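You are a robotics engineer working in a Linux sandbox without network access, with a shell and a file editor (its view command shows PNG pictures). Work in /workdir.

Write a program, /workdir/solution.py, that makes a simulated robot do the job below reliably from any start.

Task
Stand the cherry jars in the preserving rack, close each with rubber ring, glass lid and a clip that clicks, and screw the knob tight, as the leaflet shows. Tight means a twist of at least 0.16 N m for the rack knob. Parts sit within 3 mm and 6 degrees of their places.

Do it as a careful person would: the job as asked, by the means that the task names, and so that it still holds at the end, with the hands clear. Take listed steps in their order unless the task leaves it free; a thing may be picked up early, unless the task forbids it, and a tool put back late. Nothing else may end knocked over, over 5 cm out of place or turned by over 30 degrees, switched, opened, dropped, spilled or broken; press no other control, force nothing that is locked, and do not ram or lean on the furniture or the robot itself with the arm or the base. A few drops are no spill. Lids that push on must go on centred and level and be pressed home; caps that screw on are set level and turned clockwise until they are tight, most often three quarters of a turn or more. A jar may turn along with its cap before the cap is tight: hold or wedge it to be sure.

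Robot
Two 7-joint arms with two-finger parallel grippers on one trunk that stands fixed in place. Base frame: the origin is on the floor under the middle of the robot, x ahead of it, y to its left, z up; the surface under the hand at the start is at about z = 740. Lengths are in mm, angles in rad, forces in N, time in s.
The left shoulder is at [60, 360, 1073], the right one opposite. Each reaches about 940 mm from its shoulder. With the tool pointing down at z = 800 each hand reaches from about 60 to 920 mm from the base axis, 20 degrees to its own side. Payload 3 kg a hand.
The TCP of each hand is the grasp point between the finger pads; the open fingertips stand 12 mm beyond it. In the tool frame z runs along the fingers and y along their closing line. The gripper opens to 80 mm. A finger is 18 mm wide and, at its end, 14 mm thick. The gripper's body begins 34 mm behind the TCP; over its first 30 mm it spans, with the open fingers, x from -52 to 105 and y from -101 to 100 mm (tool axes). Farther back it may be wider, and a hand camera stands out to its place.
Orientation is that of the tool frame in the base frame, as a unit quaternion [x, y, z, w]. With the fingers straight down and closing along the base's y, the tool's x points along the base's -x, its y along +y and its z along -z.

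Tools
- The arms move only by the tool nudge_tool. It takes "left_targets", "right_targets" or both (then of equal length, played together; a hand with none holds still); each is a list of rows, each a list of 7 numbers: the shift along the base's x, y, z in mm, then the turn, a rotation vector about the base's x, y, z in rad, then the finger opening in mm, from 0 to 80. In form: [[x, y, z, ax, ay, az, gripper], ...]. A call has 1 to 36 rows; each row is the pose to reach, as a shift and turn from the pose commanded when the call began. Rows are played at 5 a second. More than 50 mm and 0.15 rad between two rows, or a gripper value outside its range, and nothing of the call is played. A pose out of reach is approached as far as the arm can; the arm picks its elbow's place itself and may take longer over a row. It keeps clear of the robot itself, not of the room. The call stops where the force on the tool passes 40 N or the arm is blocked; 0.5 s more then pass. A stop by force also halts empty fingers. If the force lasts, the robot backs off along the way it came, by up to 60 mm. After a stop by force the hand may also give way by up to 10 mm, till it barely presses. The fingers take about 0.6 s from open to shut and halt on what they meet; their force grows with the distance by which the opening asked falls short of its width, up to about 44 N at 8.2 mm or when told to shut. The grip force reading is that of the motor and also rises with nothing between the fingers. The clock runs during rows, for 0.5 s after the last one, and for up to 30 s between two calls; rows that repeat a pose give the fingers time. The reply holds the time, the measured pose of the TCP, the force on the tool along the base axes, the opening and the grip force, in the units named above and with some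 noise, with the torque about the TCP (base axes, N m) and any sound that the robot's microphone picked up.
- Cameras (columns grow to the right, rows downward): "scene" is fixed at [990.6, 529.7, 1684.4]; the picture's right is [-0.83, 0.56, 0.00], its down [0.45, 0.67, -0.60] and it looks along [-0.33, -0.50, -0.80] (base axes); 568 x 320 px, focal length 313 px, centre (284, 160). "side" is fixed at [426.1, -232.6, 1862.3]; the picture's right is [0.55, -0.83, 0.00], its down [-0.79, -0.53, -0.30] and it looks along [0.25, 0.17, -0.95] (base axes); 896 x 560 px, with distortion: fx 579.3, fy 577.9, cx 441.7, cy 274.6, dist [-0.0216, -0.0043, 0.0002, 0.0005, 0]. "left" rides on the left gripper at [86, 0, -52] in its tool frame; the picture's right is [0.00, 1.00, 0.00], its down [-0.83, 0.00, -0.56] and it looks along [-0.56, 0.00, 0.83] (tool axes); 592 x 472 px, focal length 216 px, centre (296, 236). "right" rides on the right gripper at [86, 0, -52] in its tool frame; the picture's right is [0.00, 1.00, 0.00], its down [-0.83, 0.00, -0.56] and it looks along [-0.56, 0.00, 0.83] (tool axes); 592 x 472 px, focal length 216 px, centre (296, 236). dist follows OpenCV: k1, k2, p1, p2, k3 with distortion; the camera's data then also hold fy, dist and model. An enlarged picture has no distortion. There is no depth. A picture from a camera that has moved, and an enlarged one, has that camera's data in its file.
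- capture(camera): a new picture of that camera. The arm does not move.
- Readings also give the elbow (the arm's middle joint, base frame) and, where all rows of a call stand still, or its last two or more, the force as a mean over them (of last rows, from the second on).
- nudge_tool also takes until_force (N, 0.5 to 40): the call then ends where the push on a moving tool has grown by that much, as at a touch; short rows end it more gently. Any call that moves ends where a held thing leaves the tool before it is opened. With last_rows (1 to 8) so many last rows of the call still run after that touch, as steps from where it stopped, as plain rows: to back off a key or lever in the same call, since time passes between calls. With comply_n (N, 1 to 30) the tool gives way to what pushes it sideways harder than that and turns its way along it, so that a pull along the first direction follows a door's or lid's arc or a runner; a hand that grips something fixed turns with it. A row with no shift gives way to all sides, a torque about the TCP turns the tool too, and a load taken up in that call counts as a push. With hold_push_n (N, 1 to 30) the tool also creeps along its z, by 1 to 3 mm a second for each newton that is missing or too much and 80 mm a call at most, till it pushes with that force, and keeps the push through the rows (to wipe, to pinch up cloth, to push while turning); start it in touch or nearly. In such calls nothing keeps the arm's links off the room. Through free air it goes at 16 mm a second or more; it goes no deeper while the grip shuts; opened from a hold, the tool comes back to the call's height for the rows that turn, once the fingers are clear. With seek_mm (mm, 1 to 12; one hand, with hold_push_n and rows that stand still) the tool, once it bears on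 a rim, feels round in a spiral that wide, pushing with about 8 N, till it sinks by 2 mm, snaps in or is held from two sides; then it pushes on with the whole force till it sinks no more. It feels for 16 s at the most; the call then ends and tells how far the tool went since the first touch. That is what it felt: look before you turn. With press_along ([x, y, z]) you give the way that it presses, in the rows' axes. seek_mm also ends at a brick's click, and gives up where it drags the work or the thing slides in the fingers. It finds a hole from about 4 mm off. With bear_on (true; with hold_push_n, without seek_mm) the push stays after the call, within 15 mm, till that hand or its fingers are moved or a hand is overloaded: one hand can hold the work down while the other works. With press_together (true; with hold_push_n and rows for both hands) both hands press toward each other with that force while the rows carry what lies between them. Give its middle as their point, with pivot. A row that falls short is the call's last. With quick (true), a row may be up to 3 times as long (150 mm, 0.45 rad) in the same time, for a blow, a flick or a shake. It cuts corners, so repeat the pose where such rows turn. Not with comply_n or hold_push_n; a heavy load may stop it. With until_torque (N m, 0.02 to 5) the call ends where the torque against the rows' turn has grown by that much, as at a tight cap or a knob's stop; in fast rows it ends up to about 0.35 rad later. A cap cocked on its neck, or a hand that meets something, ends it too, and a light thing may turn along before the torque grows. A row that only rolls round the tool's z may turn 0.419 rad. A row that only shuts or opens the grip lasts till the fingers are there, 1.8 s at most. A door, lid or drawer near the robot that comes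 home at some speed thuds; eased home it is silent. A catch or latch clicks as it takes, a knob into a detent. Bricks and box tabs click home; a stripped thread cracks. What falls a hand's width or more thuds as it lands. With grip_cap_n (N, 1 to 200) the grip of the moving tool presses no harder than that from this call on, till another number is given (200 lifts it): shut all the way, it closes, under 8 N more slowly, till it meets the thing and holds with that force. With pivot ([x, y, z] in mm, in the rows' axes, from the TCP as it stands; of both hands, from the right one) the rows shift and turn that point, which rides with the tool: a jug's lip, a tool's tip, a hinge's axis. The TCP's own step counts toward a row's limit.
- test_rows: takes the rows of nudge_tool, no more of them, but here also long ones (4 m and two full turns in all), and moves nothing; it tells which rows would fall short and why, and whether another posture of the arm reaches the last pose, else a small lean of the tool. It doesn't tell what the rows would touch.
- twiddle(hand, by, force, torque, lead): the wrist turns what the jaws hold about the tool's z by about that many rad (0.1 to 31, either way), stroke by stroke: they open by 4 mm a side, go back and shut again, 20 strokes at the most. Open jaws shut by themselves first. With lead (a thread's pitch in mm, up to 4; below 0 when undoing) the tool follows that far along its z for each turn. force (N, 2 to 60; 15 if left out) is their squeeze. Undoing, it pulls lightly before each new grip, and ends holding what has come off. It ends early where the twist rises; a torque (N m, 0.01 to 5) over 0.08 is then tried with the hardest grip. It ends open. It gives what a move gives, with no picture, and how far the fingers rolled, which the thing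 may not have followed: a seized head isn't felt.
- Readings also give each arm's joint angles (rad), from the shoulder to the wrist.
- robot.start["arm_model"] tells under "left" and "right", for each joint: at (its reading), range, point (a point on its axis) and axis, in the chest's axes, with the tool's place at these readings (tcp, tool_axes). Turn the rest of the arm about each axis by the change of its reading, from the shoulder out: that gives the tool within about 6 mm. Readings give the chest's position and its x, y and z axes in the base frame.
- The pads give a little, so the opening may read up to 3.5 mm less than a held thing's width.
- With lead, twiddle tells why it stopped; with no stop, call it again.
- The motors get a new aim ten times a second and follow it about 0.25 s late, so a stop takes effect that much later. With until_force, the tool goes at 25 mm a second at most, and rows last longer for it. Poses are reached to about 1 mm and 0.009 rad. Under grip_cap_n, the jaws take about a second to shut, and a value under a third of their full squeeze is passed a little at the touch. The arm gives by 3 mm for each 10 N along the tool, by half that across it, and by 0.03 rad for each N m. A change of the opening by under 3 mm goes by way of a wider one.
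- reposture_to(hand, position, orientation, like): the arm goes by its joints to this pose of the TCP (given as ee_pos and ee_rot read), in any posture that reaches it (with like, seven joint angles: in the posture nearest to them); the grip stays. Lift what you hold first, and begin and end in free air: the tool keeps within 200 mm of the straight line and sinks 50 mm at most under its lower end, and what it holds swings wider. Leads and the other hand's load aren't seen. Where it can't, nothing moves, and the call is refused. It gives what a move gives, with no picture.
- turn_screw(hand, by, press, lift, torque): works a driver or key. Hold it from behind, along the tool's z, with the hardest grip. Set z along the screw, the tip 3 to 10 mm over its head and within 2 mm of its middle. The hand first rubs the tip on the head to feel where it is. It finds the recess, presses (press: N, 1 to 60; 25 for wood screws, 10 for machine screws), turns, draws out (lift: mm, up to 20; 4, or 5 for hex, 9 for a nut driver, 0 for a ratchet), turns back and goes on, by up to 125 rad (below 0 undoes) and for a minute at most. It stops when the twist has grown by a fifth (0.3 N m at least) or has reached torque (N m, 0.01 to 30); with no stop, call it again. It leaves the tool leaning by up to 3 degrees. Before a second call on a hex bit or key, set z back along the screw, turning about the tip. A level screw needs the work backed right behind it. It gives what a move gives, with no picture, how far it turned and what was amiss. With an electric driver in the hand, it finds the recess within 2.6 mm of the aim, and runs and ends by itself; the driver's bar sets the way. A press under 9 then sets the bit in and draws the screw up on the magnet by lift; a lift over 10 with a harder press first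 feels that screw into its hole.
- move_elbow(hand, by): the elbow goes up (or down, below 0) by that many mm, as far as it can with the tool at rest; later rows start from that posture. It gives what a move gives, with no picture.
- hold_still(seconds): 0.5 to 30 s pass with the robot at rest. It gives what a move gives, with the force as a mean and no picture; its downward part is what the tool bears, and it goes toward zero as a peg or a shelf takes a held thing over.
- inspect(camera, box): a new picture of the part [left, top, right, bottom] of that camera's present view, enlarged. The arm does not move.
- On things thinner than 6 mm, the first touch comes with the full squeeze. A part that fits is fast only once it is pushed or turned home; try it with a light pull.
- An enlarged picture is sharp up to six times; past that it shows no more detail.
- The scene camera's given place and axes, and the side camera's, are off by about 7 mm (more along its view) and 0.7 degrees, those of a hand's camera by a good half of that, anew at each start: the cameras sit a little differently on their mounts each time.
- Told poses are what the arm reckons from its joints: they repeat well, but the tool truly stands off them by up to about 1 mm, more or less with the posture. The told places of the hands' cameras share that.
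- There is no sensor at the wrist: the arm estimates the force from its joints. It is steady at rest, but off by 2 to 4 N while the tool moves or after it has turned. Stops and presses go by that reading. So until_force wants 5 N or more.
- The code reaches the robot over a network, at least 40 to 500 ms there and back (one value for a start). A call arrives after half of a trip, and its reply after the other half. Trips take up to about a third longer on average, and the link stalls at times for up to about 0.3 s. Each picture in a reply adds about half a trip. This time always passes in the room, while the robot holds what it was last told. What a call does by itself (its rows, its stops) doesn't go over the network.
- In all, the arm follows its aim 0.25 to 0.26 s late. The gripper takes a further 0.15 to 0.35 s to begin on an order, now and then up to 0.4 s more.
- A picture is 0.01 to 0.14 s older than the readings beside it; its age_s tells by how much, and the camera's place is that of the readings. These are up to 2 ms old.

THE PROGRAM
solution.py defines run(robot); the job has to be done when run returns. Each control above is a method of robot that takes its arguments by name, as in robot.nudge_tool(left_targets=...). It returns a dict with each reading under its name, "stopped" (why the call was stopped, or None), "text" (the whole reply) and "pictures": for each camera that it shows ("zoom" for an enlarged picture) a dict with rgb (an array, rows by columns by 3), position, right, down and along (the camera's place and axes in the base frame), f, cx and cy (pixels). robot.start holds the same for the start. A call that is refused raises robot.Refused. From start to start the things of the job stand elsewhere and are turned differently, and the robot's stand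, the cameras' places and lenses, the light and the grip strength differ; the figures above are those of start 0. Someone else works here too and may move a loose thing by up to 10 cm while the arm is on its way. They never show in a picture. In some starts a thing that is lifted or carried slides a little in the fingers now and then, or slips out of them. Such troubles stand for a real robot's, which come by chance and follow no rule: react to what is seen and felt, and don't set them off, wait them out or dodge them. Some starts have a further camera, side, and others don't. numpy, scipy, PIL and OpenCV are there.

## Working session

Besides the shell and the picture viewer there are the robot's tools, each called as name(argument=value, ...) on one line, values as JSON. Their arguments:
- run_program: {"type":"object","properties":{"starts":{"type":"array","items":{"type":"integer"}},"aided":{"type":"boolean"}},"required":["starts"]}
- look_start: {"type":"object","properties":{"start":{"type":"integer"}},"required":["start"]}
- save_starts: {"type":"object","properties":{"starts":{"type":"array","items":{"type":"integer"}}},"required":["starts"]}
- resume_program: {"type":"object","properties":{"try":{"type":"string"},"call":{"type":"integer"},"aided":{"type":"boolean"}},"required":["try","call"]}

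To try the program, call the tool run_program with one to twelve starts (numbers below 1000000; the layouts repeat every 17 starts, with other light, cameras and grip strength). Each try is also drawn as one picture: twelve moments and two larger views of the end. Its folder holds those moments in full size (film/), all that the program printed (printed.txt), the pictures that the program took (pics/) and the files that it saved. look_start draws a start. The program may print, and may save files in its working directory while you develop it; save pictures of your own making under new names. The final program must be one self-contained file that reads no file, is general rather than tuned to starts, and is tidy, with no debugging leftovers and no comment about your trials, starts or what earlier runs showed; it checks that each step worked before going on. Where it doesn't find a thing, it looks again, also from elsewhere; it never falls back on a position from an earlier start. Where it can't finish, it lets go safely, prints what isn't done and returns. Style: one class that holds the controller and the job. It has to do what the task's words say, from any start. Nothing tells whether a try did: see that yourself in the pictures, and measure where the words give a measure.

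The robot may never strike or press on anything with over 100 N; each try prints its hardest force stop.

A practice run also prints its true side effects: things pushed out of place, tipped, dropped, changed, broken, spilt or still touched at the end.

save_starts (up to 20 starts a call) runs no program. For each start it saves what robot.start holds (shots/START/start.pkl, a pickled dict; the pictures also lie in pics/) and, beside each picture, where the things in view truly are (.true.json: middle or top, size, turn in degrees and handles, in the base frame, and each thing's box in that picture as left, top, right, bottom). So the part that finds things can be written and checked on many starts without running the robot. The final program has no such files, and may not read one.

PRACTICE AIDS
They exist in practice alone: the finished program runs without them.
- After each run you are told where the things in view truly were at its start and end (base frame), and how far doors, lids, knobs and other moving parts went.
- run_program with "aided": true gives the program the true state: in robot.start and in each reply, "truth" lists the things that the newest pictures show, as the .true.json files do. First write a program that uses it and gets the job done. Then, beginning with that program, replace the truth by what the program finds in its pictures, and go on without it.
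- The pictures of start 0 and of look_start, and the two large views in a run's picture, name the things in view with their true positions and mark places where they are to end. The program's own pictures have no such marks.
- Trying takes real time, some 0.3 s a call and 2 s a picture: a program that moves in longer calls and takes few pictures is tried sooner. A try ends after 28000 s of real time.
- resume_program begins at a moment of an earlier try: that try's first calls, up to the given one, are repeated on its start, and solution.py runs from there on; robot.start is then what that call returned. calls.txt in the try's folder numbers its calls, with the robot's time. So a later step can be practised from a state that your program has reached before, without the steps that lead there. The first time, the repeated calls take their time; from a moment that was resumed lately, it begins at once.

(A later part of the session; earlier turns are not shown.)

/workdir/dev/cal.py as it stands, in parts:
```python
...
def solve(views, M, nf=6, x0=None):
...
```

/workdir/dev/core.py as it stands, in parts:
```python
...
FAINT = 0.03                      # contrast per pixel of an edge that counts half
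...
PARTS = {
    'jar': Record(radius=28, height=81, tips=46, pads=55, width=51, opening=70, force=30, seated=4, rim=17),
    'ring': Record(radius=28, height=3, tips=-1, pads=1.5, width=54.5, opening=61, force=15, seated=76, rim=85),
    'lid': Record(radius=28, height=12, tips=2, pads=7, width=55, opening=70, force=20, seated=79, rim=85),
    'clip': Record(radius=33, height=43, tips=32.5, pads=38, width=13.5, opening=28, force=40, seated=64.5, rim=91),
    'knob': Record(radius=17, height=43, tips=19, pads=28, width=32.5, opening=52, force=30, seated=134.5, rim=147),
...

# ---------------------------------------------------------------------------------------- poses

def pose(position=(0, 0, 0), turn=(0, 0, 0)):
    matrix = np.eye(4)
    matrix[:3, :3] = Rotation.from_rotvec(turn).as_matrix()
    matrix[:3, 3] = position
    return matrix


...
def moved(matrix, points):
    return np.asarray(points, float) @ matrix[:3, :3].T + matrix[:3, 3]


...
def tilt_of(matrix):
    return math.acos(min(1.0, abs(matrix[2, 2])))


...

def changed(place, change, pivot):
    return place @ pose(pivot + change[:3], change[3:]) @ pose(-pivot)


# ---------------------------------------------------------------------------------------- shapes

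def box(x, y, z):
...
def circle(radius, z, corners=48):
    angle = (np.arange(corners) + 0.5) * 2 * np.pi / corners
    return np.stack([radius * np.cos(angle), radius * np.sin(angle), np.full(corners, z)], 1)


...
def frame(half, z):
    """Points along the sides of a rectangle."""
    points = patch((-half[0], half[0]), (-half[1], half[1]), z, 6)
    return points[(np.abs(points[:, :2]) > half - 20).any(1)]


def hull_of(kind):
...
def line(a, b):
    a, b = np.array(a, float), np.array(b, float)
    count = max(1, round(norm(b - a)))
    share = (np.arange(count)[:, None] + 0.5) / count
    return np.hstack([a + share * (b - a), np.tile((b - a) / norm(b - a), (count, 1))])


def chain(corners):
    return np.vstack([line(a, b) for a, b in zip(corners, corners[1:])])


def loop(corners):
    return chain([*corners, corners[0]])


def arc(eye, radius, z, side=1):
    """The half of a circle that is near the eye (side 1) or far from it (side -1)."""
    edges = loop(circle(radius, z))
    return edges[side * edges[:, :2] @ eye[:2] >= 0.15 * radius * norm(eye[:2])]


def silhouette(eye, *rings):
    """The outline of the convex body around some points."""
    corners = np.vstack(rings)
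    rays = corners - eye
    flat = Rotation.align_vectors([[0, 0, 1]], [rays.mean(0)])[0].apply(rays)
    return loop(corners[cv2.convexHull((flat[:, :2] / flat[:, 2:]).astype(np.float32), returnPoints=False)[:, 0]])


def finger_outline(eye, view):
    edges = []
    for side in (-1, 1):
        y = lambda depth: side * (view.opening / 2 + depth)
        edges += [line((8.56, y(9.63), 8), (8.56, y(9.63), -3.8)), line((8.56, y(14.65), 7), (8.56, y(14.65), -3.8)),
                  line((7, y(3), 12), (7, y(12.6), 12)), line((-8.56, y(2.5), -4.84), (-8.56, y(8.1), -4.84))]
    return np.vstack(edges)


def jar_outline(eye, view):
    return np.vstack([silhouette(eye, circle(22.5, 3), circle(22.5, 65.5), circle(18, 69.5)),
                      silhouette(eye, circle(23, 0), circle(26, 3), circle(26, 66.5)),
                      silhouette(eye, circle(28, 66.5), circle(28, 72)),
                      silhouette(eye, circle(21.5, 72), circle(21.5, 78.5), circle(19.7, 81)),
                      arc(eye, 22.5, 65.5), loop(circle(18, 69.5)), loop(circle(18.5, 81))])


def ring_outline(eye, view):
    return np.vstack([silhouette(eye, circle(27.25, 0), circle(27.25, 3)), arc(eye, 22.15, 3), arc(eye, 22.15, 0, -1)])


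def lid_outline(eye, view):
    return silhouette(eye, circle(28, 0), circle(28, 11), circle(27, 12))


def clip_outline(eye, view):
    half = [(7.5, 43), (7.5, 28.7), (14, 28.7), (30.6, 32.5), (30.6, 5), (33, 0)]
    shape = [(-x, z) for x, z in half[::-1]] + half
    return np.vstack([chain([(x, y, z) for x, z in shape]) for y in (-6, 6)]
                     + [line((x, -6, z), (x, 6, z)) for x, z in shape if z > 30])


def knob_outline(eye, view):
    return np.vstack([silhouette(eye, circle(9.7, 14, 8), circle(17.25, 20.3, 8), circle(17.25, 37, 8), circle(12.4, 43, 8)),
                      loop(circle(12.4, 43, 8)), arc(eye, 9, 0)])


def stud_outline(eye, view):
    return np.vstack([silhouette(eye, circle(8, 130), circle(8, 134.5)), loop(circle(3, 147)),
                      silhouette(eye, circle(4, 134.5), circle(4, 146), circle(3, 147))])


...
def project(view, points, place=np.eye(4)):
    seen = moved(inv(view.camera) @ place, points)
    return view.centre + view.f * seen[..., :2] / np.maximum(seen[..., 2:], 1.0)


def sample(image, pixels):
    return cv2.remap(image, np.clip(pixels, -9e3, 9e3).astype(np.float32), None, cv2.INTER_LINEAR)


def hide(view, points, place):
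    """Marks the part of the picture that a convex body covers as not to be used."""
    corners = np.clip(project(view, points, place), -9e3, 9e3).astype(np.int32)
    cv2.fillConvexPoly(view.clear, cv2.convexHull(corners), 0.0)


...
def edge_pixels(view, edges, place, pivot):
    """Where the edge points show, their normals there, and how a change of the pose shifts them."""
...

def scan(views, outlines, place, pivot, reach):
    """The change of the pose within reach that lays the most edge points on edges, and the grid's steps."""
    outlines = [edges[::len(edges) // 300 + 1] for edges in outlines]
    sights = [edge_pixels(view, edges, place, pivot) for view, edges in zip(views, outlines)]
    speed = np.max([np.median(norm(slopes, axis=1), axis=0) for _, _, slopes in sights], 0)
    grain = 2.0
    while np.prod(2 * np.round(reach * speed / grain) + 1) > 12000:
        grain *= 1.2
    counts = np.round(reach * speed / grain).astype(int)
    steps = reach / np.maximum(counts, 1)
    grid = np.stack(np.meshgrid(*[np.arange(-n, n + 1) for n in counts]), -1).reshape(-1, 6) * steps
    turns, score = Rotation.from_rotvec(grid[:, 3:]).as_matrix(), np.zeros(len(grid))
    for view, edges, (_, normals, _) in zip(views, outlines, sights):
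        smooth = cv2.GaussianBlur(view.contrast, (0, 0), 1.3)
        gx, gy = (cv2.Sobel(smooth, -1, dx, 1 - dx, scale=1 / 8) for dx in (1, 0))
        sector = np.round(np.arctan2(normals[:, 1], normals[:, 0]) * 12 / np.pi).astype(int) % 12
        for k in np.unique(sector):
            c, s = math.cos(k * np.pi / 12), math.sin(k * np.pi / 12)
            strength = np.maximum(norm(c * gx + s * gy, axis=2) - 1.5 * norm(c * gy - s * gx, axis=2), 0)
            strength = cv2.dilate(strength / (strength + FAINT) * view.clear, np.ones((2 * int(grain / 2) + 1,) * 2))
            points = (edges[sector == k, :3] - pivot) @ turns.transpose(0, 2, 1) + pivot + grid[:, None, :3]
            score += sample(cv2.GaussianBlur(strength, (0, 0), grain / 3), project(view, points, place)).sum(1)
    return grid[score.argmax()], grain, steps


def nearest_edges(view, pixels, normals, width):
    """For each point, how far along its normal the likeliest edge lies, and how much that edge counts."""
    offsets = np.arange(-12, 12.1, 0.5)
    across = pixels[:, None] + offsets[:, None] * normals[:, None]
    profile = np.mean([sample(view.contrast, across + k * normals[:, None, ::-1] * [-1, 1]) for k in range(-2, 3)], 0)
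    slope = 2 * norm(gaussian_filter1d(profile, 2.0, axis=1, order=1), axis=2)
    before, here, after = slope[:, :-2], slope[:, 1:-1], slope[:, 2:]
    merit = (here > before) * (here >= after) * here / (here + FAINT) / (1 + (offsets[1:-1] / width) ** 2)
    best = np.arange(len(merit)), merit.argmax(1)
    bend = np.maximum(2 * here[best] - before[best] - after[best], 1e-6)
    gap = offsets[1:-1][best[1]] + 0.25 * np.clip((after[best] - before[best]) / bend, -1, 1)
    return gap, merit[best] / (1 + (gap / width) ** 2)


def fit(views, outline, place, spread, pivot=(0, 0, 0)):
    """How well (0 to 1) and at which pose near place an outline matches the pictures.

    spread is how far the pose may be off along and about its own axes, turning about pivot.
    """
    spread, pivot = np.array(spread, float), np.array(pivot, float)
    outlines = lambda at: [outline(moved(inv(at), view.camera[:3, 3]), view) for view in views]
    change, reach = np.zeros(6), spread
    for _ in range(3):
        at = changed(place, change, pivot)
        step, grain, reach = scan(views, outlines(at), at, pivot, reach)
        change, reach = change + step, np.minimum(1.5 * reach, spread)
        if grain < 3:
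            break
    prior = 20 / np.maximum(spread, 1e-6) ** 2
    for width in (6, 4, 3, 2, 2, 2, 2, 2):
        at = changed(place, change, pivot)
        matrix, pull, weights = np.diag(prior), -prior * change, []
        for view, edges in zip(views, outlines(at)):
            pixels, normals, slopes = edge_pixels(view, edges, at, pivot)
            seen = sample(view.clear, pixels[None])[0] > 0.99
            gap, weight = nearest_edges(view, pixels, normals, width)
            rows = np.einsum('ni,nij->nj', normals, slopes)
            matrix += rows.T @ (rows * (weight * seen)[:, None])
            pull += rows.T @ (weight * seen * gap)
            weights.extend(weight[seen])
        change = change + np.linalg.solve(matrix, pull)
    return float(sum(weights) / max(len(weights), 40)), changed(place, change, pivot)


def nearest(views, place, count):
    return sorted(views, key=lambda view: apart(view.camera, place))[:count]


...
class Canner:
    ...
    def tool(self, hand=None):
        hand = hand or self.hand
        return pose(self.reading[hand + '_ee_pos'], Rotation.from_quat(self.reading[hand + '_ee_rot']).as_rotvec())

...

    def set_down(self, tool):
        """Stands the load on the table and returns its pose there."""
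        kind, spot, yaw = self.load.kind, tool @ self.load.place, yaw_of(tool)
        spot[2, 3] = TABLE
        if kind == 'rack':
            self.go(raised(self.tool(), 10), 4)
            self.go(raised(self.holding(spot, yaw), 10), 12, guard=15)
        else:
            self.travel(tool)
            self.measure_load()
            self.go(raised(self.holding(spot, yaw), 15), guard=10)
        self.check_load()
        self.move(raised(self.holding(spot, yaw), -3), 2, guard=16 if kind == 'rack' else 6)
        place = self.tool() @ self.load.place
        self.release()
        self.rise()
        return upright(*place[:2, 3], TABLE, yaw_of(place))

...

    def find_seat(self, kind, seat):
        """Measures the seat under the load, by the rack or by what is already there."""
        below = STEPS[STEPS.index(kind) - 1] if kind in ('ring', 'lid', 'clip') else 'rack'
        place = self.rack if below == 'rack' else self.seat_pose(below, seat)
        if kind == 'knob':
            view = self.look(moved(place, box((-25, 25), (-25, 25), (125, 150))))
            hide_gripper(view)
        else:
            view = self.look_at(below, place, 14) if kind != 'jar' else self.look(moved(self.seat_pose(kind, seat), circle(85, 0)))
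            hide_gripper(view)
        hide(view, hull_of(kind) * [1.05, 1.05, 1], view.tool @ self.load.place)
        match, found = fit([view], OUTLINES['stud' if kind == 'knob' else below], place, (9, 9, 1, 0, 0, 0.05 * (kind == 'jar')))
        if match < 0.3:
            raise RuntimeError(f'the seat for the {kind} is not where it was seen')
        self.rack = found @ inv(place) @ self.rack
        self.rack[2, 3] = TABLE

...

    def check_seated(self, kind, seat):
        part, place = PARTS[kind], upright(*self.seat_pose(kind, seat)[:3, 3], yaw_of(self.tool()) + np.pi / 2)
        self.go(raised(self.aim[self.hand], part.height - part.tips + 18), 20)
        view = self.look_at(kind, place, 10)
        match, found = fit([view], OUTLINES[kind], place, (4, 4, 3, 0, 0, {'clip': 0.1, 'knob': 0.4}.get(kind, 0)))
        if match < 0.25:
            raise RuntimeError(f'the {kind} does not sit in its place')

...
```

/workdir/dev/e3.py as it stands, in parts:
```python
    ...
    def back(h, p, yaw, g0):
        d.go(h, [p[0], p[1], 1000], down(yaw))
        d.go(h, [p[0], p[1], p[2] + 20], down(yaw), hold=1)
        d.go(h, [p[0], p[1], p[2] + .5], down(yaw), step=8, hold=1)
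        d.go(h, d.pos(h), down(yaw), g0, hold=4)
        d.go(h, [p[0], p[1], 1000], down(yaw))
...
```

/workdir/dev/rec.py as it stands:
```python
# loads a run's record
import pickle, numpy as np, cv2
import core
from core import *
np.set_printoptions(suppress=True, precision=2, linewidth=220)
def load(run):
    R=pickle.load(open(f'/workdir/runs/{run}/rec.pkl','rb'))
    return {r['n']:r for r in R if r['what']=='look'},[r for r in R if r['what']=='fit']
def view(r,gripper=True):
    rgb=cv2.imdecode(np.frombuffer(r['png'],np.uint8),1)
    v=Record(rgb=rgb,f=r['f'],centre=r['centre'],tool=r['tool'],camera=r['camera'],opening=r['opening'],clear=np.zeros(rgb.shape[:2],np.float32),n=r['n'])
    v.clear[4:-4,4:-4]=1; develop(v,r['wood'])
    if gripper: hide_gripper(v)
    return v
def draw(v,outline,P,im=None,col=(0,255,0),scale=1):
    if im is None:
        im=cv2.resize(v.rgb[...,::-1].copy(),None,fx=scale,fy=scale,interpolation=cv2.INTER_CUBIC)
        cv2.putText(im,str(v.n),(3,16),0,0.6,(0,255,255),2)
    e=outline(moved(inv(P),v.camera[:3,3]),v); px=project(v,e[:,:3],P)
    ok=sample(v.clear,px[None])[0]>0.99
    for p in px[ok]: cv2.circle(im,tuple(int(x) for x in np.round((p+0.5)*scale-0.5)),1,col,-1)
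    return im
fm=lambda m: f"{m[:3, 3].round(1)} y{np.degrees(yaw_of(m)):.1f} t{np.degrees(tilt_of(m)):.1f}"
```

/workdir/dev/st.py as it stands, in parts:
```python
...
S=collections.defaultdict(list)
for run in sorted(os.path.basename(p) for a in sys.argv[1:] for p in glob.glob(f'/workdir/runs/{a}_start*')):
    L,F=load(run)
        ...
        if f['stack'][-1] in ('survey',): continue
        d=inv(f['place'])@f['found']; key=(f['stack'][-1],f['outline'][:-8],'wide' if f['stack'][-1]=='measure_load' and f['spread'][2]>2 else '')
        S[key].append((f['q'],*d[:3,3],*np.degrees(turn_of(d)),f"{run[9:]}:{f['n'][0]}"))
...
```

```bash
cd /workdir/dev; cat > dims.py <<'E'
# joint fit of model dimensions to many close-ups
from rec import *; import sys, glob, os
from scipy.spatial import cKDTree
M={
'ring':(dict(R=27.25,c=0.6,h=3,r=22.15,r0=22.15),lambda p:lambda eye,v:np.vstack([silhouette(eye,circle(p['R']-p['c'],0),circle(p['R'],p['c']),circle(p['R'],p['h']-p['c']),circle(p['R']-p['c'],p['h'])),arc(eye,p['r'],p['h']),arc(eye,p['r0'],0,-1)])),
'lid':(dict(R0=27.5,R=27.8,z0=0.6,z1=11,R2=27,h=12),lambda p:lambda eye,v:silhouette(eye,circle(p['R0'],0),circle(p['R'],p['z0']),circle(p['R'],p['z1']),circle(p['R2'],p['h']))),
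'knob':(dict(r0=9.7,z0=14,R=17.25,z1=20.3,z2=37,r3=12.4,h=43,rf=9),lambda p:lambda eye,v:np.vstack([silhouette(eye,circle(p['r0'],p['z0'],8),circle(p['R'],p['z1'],8),circle(p['R'],p['z2'],8),circle(p['r3'],p['h'],8)),loop(circle(p['r3'],p['h'],8)),arc(eye,p['rf'],0)])),
'jar':(dict(rc=22.5,zc=65.5,rt=18,zt=69.5,rb=23,R=26,zf=66.5,RF=28,zF=72,rn=21.5,zn=78.5,rm=19.7,h=81,ri=18.5),lambda p:lambda eye,v:np.vstack([silhouette(eye,circle(p['rc'],3),circle(p['rc'],p['zc']),circle(p['rt'],p['zt'])),silhouette(eye,circle(p['rb'],0),circle(p['R'],3),circle(p['R'],p['zf'])),silhouette(eye,circle(p['RF'],p['zf']),circle(p['RF'],p['zF'])),silhouette(eye,circle(p['rn'],p['zF']),circle(p['rn'],p['zn']),circle(p['rm'],p['h'])),arc(eye,p['rc'],p['zc']),loop(circle(p['rt'],p['zt'])),loop(circle(p['ri'],p['h']))])),
}
def clipo(p):
    half=[(p['x0'],p['h']),(p['x0'],p['z1']),(p['x2'],p['z1']),(p['x3'],p['z3']),(p['x4'],p['z4']),(p['x5'],0)]
    shape=[(-x,z) for x,z in half[::-1]]+half
    return lambda e,v:np.vstack([chain([(x,y,z) for x,z in shape]) for y in (-p['w'],p['w'])]+[line((x,-p['w'],z),(x,p['w'],z)) for x,z in shape if z>30.5])
M['clip']=(dict(x0=7.5,h=43,z1=28.7,x2=14,x3=30.6,z3=32.5,x4=30.6,z4=5,x5=33,w=6),clipo)
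kind=sys.argv[1]; p,make=M[kind]; p0=dict(p); data=[]
for run in sorted(os.path.basename(q) for a in sys.argv[2:] for q in glob.glob(f'/workdir/runs/{a}_start*')):
    L,F=load(run); cnt={}
    for f in F:
        st=f['stack'][-1]
        if f['outline']==kind+'_outline' and st in ('pick','check_seated','find_seat','measure_load') and f['q']>0.44 and (st!='measure_load' or (f['spread'][2]>2)==(kind in('knob',))):
            if st=='measure_load' and run=='011_start17': continue
            if kind=='ring' and st=='find_seat': continue
            if cnt.get(st,0)>=(1 if kind!='knob' else 2): continue
            cnt[st]=cnt.get(st,0)+1
            v=view(L[f['n'][0]]); del v.colours
            P=f['found'].copy(); z=f['place'][2,3] if st!='pick' else (756 if kind=='ring' else 740)
            if st=='find_seat': l=L[v.n]['load']; hide(v,hull_of(l[0])*[1.05,1.05,1],v.tool@l[1])
            if st=='measure_load': P[:3,:3]=f['place'][:3,:3]
            data.append(Record(v=v,P=P,z=z,st=st,run=run))
keys=list(p); print(kind,len(data),'views')
for it in range(10):
    H=np.eye(len(keys))*3; g=np.array([3*(p0[k]-p[k]) for k in keys],float); qs=[]; back=[]
    for d in data:
        eye=moved(inv(d.P),d.v.camera[:3,3]); e=make(p)(eye,d.v)
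        px,nr,sl=edge_pixels(d.v,e,d.P,np.zeros(3)); seen=sample(d.v.clear,px[None])[0]>0.99
        gap,w=nearest_edges(d.v,px,nr,3 if it<4 else 2); qs.append(w[seen].mean()); w=w*seen
        A=np.einsum('ni,nij->nj',nr,sl)[:,[0,1,2,5]]; B=[]
        for k in keys:
            q=dict(p); q[k]+=0.1; e2=make(q)(eye,d.v); p2,n2,_=edge_pixels(d.v,e2,d.P,np.zeros(3))
            i=cKDTree(e2).query(e)[1]; B.append(np.clip(((p2[i]-px)*n2[i]).sum(1)*np.sign((n2[i]*nr).sum(1))/0.1,-12,12))
        B=np.array(B).T; pr=np.diag([1e-3,1e-3,25,1e3]); b=np.array([0,0,25*(d.z-d.P[2,3]),0])
        AA=A.T@(A*w[:,None])+pr; AB=A.T@(B*w[:,None]); Ag=A.T@(w*gap)+b
        H+=B.T@(B*w[:,None])-AB.T@np.linalg.solve(AA,AB); g+=B.T@(w*gap)-AB.T@np.linalg.solve(AA,Ag); back.append((AA,AB,Ag))
    dp=np.linalg.solve(H+20*np.eye(len(keys)),g)
    for k,x in zip(keys,dp): p[k]+=x
    for d,(AA,AB,Ag) in zip(data,back):
        c=np.linalg.solve(AA,Ag-AB@dp); d.P=d.P@pose(c[:3],(0,0,c[3]))
    if it in(0,9): print(it,'q %.3f'%np.mean(qs),{k:round(float(v),2) for k,v in p.items()})
for st in sorted({d.st for d in data}): print('  ',st,np.array([d.P[2,3]-d.z for d in data if d.st==st]).round(1),'q',np.round(np.mean([q for q,d in zip(qs,data) if d.st==st]),2))
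E
(for k in ring lid knob; do python3 dims.py $k 010 011; done > o1.txt 2>&1 & for k in jar clip; do python3 dims.py $k 010 011; done > o2.txt 2>&1; wait); cat o1.txt o2.txt
```

```text
ring 17 views
0 q 0.470 {'R': 27.39, 'c': 0.26, 'h': 2.9, 'r': 22.04, 'r0': 22.06}
9 q 0.781 {'R': 27.79, 'c': 0.55, 'h': 2.93, 'r': 21.89, 'r0': 21.99}
   check_seated [-0.8 -0.5 -0.3  0.6 -0.3  0.2] q 0.84
   measure_load [ 0.2  0.4 -0.1  0.8  0.5] q 0.66
   pick [-0.3 -0.1  0.   0.6 -0.2 -0.1] q 0.83
lid 23 views
0 q 0.567 {'R0': 27.45, 'R': 27.76, 'z0': 0.56, 'z1': 11.0, 'R2': 27.08, 'h': 11.83}
9 q 0.783 {'R0': 27.55, 'R': 27.87, 'z0': 0.33, 'z1': 10.78, 'R2': 26.86, 'h': 11.74}
   check_seated [-0.9 -0.4 -0.4  0.2 -0.1 -0.2] q 0.78
   find_seat [0.5 0.6 0.2 0.2 0.1] q 0.76
   measure_load [-0.6 -0.5 -0.3  0.4  0.3] q 0.78
   pick [-0.6 -0.6 -0.1  0.5  0.3  0.3 -0.6] q 0.81
knob 14 views
0 q 0.668 {'r0': 9.63, 'z0': 14.19, 'R': 17.01, 'z1': 20.27, 'z2': 36.85, 'r3': 12.21, 'h': 42.62, 'rf': 8.71}
9 q 0.622 {'r0': 9.91, 'z0': 14.02, 'R': 17.19, 'z1': 19.06, 'z2': 35.62, 'r3': 12.35, 'h': 41.6, 'rf': 9.0}
   check_seated [0.7 0.1 0.4 0.4] q 0.59
   measure_load [-0.1 -0.7 -0.1 -0.4] q 0.66
   pick [ 0.2 -0.6 -0.7 -0.2  0.1 -0.1] q 0.62
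jar 32 views
0 q 0.569 {'rc': 22.55, 'zc': 65.33, 'rt': 18.03, 'zt': 69.69, 'rb': 23.0, 'R': 26.0, 'zf': 66.57, 'RF': 27.95, 'zF': 72.03, 'rn': 21.45, 'zn': 78.39, 'rm': 19.7, 'h': 80.98, 'ri': 18.45}
9 q 0.556 {'rc': 22.68, 'zc': 64.77, 'rt': 17.93, 'zt': 69.85, 'rb': 23.0, 'R': 25.94, 'zf': 66.69, 'RF': 27.87, 'zF': 71.92, 'rn': 21.39, 'zn': 77.74, 'rm': 19.63, 'h': 80.84, 'ri': 18.37}
   check_seated [ 0.4  0.2  0.2  0.3 -0.   0.3 -0.4 -0.2 -0.2] q 0.57
   find_seat [-0.9 -0.4 -0.2  0.5 -0.3  0.3] q 0.56
   measure_load [-0.1  0.  -0.5  0.1 -0.3  0.2 -0.1 -0.4] q 0.53
   pick [ 0.   0.1 -0.2  0.4 -0.1  0.2 -0.4  0.3 -0.2] q 0.57
clip 15 views
0 q 0.587 {'x0': 7.57, 'h': 42.76, 'z1': 28.52, 'x2': 13.7, 'x3': 30.38, 'z3': 32.41, 'x4': 30.44, 'z4': 5.09, 'x5': 32.98, 'w': 5.98}
9 q 0.607 {'x0': 7.75, 'h': 42.16, 'z1': 27.76, 'x2': 12.9, 'x3': 30.43, 'z3': 32.11, 'x4': 30.47, 'z4': 6.55, 'x5': 33.21, 'w': 6.12}
   check_seated [ 0.4  0.4 -0.   0.3  0.1] q 0.65
   measure_load [-0.2  0.2 -0.2  0.1 -0.2] q 0.55
   pick [ 0.1 -0.1 -0.8  0.2 -0.2] q 0.61
```

```bash
cd /workdir/dev; cp core.py core_v1.py; python3 - <<'E'
s=open('core.py').read()
def rep(a,b,n=1):
    global s
    assert s.count(a)==n,(s.count(a),a)
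    s=s.replace(a,b)
def swap(a,b,new):
    global s
    i=s.index(a); j=s.index(b,i); s=s[:i]+new+s[j:]
swap("def jar_outline","def stud_outline",'''def jar_outline(eye, view):
    return np.vstack([silhouette(eye, circle(22.7, 3), circle(22.7, 64.8), circle(18, 69.8)),
                      silhouette(eye, circle(23, 0), circle(26, 3), circle(26, 66.7)),
                      silhouette(eye, circle(27.9, 66.7), circle(27.9, 72)),
                      silhouette(eye, circle(21.4, 72), circle(21.4, 77.8), circle(19.6, 80.9)),
                      arc(eye, 22.7, 64.8), loop(circle(18, 69.8)), loop(circle(18.4, 80.9))])


def ring_outline(eye, view):
    return np.vstack([silhouette(eye, circle(27.25, 0), circle(27.8, 0.55), circle(27.8, 2.4), circle(27.25, 2.95)),
                      arc(eye, 21.9, 2.95), arc(eye, 22, 0, -1)])


def lid_outline(eye, view):
    return silhouette(eye, circle(27.55, 0), circle(27.9, 0.35), circle(27.9, 10.8), circle(26.9, 11.75))


def clip_outline(eye, view):
    half = [(7.75, 42.2), (7.75, 27.8), (12.9, 27.8), (30.45, 32.1), (30.45, 6.5), (33.2, 0)]
    shape = [(-x, z) for x, z in half[::-1]] + half
    return np.vstack([chain([(x, y, z) for x, z in shape]) for y in (-6.1, 6.1)]
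                     + [line((x, -6.1, z), (x, 6.1, z)) for x, z in shape if z > 30])


def knob_outline(eye, view):
    return np.vstack([silhouette(eye, circle(9.9, 14, 8), circle(17.2, 19.1, 8), circle(17.2, 35.6, 8), circle(12.35, 41.6, 8)),
                      loop(circle(12.35, 41.6, 8)), arc(eye, 9, 0)])


''')
swap("def changed(","# ------------------------------------------------",'''def changed(place, change, pivot):
    """A pose after a shift and a turn in the axes of pivot, which is given in the pose's own frame."""
    return place @ pivot @ pose(change[:3], change[3:]) @ inv(pivot)


''')
swap("def scan(","def nearest_edges",'''def scan(views, outline, place, pivot, reach, count):
    """The changes of the pose within reach that lay the most edge points on edges, the grid's steps and their size in pixels."""
    outlines = [outline(moved(inv(place), view.camera[:3, 3]), view) for view in views]
    outlines = [edges[::len(edges) // 300 + 1] for edges in outlines]
    sights = [edge_pixels(view, edges, place, pivot) for view, edges in zip(views, outlines)]
    speed = np.max([np.median(norm(slopes, axis=1), axis=0) for _, _, slopes in sights], 0)
    grain = 2.0
    while np.prod(2 * np.round(reach * speed / grain) + 1) > 12000:
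        grain *= 1.2
    counts = np.round(reach * speed / grain).astype(int)
    steps = reach / np.maximum(counts, 1)
    cells = np.stack(np.meshgrid(*[np.arange(-n, n + 1) for n in counts]), -1).reshape(-1, 6)
    grid = cells * steps
    turns, score = Rotation.from_rotvec(grid[:, 3:]).as_matrix(), np.zeros(len(grid))
    for view, edges, (_, normals, _) in zip(views, outlines, sights):
        smooth = cv2.GaussianBlur(view.contrast, (0, 0), 1.3)
        gx, gy = (cv2.Sobel(smooth, -1, dx, 1 - dx, scale=1 / 8) for dx in (1, 0))
        sector = np.round(np.arctan2(normals[:, 1], normals[:, 0]) * 12 / np.pi).astype(int) % 12
        for k in np.unique(sector):
            c, s = math.cos(k * np.pi / 12), math.sin(k * np.pi / 12)
            strength = np.maximum(norm(c * gx + s * gy, axis=2) - 1.5 * norm(c * gy - s * gx, axis=2), 0)
            strength = cv2.dilate(strength / (strength + FAINT) * view.clear, np.ones((2 * int(grain / 2) + 1,) * 2))
            points = moved(inv(pivot), edges[sector == k, :3]) @ turns.transpose(0, 2, 1) + grid[:, None, :3]
            score += sample(cv2.GaussianBlur(strength, (0, 0), grain / 3), project(view, points, place @ pivot)).sum(1)
    changes = []
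    while len(changes) < count and score.max() >= 0:
        changes.append(grid[score.argmax()])
        score[np.abs(cells - cells[score.argmax()]).max(1) <= 3] = -1
    return changes, steps, grain


''')
swap("def fit(","def nearest(views",'''def refine(views, outline, place, pivot, spread, change):
    """Draws an outline onto the nearest edges. Returns how well it then matches (0 to 1) and the change of the pose."""
    prior = 20 / np.maximum(spread, 1e-6) ** 2
    for width in (6, 4, 3, 2, 2, 2, 2, 2):
        at = changed(place, change, pivot)
        matrix, pull, weights = np.diag(prior), -prior * change, []
        for view in views:
            pixels, normals, slopes = edge_pixels(view, outline(moved(inv(at), view.camera[:3, 3]), view), at, pivot)
            seen = sample(view.clear, pixels[None])[0] > 0.99
            gap, weight = nearest_edges(view, pixels, normals, width)
            rows = np.einsum('ni,nij->nj', normals, slopes)
            matrix += rows.T @ (rows * (weight * seen)[:, None])
            pull += rows.T @ (weight * seen * gap)
            weights.extend(weight[seen])
        change = change + np.linalg.solve(matrix, pull)
    return float(sum(weights) / max(len(weights), 40)), change


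def fit(views, outline, place, spread, pivot=np.eye(4), tries=5):
    """How well (0 to 1) and at which pose near place an outline matches the pictures.

    spread is how far the pose may be off along and about the axes of pivot.
    """
    spread = np.array(spread, float)
    changes, steps, grain = scan(views, outline, place, pivot, spread, tries)
    if grain > 5:
        changes = [change + scan(views, outline, changed(place, change, pivot), pivot, np.minimum(1.5 * steps, spread), 1)[0][0]
                   for change in changes]
    results = [refine(views, outline, place, pivot, spread, change) for change in changes + [np.zeros(6)] * (tries > 1)]
    match, change = max(results, key=lambda result: result[0] - 0.03 * norm(result[1] / (spread + 1e-6)))
    return match, changed(place, change, pivot)


''')
open('core.py','w').write(s)
E
cat > ft.py <<'E'
# robustness of the fits against wrong starting poses
from rec import *; import sys, glob, os, time, collections
rng=np.random.default_rng(0); S=collections.defaultdict(list); what=sys.argv[1]
for run in sorted(os.path.basename(q) for a in sys.argv[2:] for q in glob.glob(f'/workdir/runs/{a}_start*')):
    L,F=load(run); done=set()
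    for f in F:
        st=f['stack'][-1]; n=f['n'][0]; kind=f['outline'][:-8]
        if st!=what or n in done: continue
        done.add(n); v=view(L[n]); out=getattr(core,f['outline']); t=time.time()
        if st=='measure_load':
            if 'set_down' in f['stack'] and kind=='clip': continue
            P=f['place']; pv=inv(P)@v.tool@pose((0,0,PARTS[kind].tips+12-PARTS[kind].pads)); sp=(5,0.5,9,0.005,0.15,0.02)
            q0,P0=fit([v],out,P,sp,pv); d0=inv(P)@P0
            Pp=changed(P0,np.array([rng.uniform(-2,2),0,-rng.uniform(2,8),0,rng.uniform(-.08,.08),0]),pv)
            q,P1=fit([v],out,Pp,sp,pv)
        else:
            if st=='find_seat': l=L[n]['load']; hide(v,hull_of(l[0])*[1.05,1.05,1],v.tool@l[1])
            P=f['place']; sp=f['spread']; q0,P0=fit([v],out,P,sp); d0=inv(f['found'])@P0
            q,P1=fit([v],out,P0@pose(np.r_[rng.uniform(-.7,.7,2)*sp[0],0],(0,0,rng.uniform(-.7,.7)*sp[5])),sp)
        e=norm(P1[:3,3]-P0[:3,3]); S[kind].append((q0,q,e,*d0[:3,3],np.degrees(tilt_of(d0)),(time.time()-t)/2))
        if e>0.6 or norm(d0[:3,3])>1.8: print('  ',run,n,kind,'q %.2f %.2f'%(q0,q),'err %.1f'%e,'d0',d0[:3,3],'tilt %.1f'%np.degrees(tilt_of(d0)))
for k,a in S.items():
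    a=np.array(a); print(what,k,len(a),'q',np.sort(a[:,0])[[0,1,len(a)//2] if len(a)>1 else [0]],'bad',(a[:,2]>0.6).sum(),'d0 mean',a[:,3:7].mean(0),'sd',a[:,3:7].std(0),'t %.1f'%a[:,7].mean())
E
export OMP_NUM_THREADS=1; (python3 ft.py measure_load 010 011 > o1.txt 2>&1 & python3 ft.py find_seat 010 011 > o2.txt 2>&1; wait); cat o1.txt o2.txt
```

```text
   010_start3 301 clip q 0.63 0.47 err 3.7 d0 [ 0.14 -0.62 -0.24] tilt 0.3
   010_start3 321 clip q 0.47 0.49 err 2.8 d0 [-0.34 -5.9  -3.69] tilt 1.6
   010_start3 341 clip q 0.64 0.51 err 6.2 d0 [0.04 0.15 0.12] tilt 0.0
   010_start3 361 clip q 0.61 0.49 err 6.3 d0 [-0.13 -0.34 -0.16] tilt 0.1
   011_start1 75 jar q 0.49 0.42 err 2.4 d0 [0.08 0.37 0.24] tilt 0.1
   011_start1 96 jar q 0.50 0.41 err 1.5 d0 [-0.06  0.15 -0.06] tilt 0.1
   011_start13 283 clip q 0.50 0.50 err 5.5 d0 [-0.    0.54  0.04] tilt 0.8
   011_start13 303 clip q 0.50 0.43 err 3.5 d0 [-0.01  1.23 -0.25] tilt 1.3
   011_start13 323 clip q 0.55 0.49 err 2.8 d0 [ 0.07  0.83 -0.01] tilt 0.7
   011_start13 358 clip q 0.53 0.54 err 0.9 d0 [ 0.12  1.54 -0.11] tilt 0.9
   011_start14 325 clip q 0.52 0.49 err 2.9 d0 [-0.25  0.85 -0.24] tilt 1.1
   011_start14 345 clip q 0.58 0.51 err 6.5 d0 [-0.31 -0.32  0.35] tilt 0.5
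   011_start14 365 clip q 0.57 0.50 err 5.7 d0 [-0.22 -0.35 -0.43] tilt 0.2
   011_start14 385 clip q 0.52 0.47 err 0.7 d0 [-0.52  0.88 -0.17] tilt 1.7
   011_start16 42 jar q 0.50 0.44 err 0.9 d0 [-0.04  0.14  0.09] tilt 0.2
   011_start16 83 jar q 0.52 0.45 err 1.3 d0 [-0.41  1.13  0.11] tilt 0.7
   011_start16 102 jar q 0.44 0.55 err 2.8 d0 [-0.07 -2.35  1.35] tilt 0.2
   011_start16 118 jar q 0.52 0.42 err 3.5 d0 [0.   1.12 0.34] tilt 0.8
   011_start16 139 ring q 0.74 0.76 err 0.0 d0 [ 0.09 -1.91  0.55] tilt 0.3
   011_start16 339 clip q 0.51 0.48 err 1.7 d0 [-0.17 -1.41 -0.82] tilt 1.4
   011_start16 360 clip q 0.51 0.56 err 5.3 d0 [ 0.02 -6.07 -0.68] tilt 5.8
   011_start16 380 clip q 0.53 0.52 err 8.0 d0 [-0.52  1.24  1.4 ] tilt 0.9
   011_start16 415 clip q 0.58 0.50 err 2.3 d0 [0.06 0.08 0.26] tilt 0.6
   011_start17 248 lid q 0.84 0.85 err 0.0 d0 [ 0.01  0.85 -5.04] tilt 0.3
   011_start2 301 clip q 0.62 0.48 err 1.7 d0 [-0.07  0.51 -0.31] tilt 0.1
   011_start2 321 clip q 0.55 0.53 err 2.3 d0 [-0.18  0.61 -0.46] tilt 1.0
   011_start2 341 clip q 0.58 0.50 err 1.1 d0 [-0.17 -0.51 -0.19] tilt 0.6
   011_start2 377 clip q 0.65 0.55 err 1.9 d0 [ 0.01 -0.18 -0.03] tilt 0.3
measure_load jar 34 q [0.44 0.48 0.54] bad 6 d0 mean [-0.04  0.31 -0.25  0.21] sd [0.2  0.58 0.48 0.18] t 0.9
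measure_load ring 24 q [0.54 0.56 0.8 ] bad 0 d0 mean [ 0.03 -0.59  0.47  0.41] sd [0.04 0.54 0.51 0.18] t 1.3
measure_load lid 26 q [0.76 0.76 0.8 ] bad 0 d0 mean [ 0.01  0.55 -0.46  0.44] sd [0.04 0.28 1.05 1.06] t 1.3
measure_load clip 20 q [0.47 0.5  0.55] bad 20 d0 mean [-0.12 -0.36 -0.28  0.99] sd [0.19 2.01 0.9  1.2 ] t 0.3
measure_load knob 4 q [0.65 0.67 0.7 ] bad 0 d0 mean [-0.   -0.01 -0.31  0.21] sd [0.11 0.47 0.25 0.11] t 0.4
   011_start1 97 rack q 0.53 0.52 err 0.6 d0 [ 0.66 -0.04 -0.17] tilt 0.0
   011_start14 59 rack q 0.50 0.50 err 0.8 d0 [-0.29  0.26  0.63] tilt 0.0
   011_start16 437 stud q 0.46 0.48 err 0.8 d0 [ 0.07 -0.01 -0.06] tilt 0.0
   011_start17 62 rack q 0.52 0.54 err 0.8 d0 [-0.15  0.26  0.33] tilt 0.0
   011_start17 82 rack q 0.58 0.58 err 0.8 d0 [ 0.01 -0.   -0.01] tilt 0.0
   011_start2 59 rack q 0.53 0.58 err 1.6 d0 [-0.5  -0.35  1.4 ] tilt 0.0
   011_start2 100 rack q 0.61 0.60 err 0.7 d0 [-0.49  0.03  0.3 ] tilt 0.0
   011_start2 120 rack q 0.56 0.55 err 0.8 d0 [0.19 0.27 0.76] tilt 0.0
   011_start2 398 stud q 0.51 0.52 err 0.6 d0 [ 0.   -0.01  0.01] tilt 0.0
find_seat rack 33 q [0.5  0.52 0.56] bad 7 d0 mean [-0.03  0.02  0.11  0.  ] sd [0.18 0.1  0.29 0.  ] t 1.5
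find_seat jar 24 q [0.51 0.52 0.57] bad 0 d0 mean [-0.27  0.    0.43  0.  ] sd [0.05 0.01 0.07 0.  ] t 0.9
find_seat ring 24 q [0.47 0.79 0.85] bad 0 d0 mean [ 0.7   0.03 -0.87  0.  ] sd [0.25 0.33 0.17 0.  ] t 0.5
find_seat lid 20 q [0.61 0.67 0.72] bad 0 d0 mean [-0.47  0.    0.84  0.  ] sd [0.04 0.02 0.06 0.  ] t 0.3
find_seat stud 4 q [0.46 0.46 0.5 ] bad 2 d0 mean [0.01 0.01 0.   0.  ] sd [0.05 0.02 0.04 0.  ] t 0.4
```

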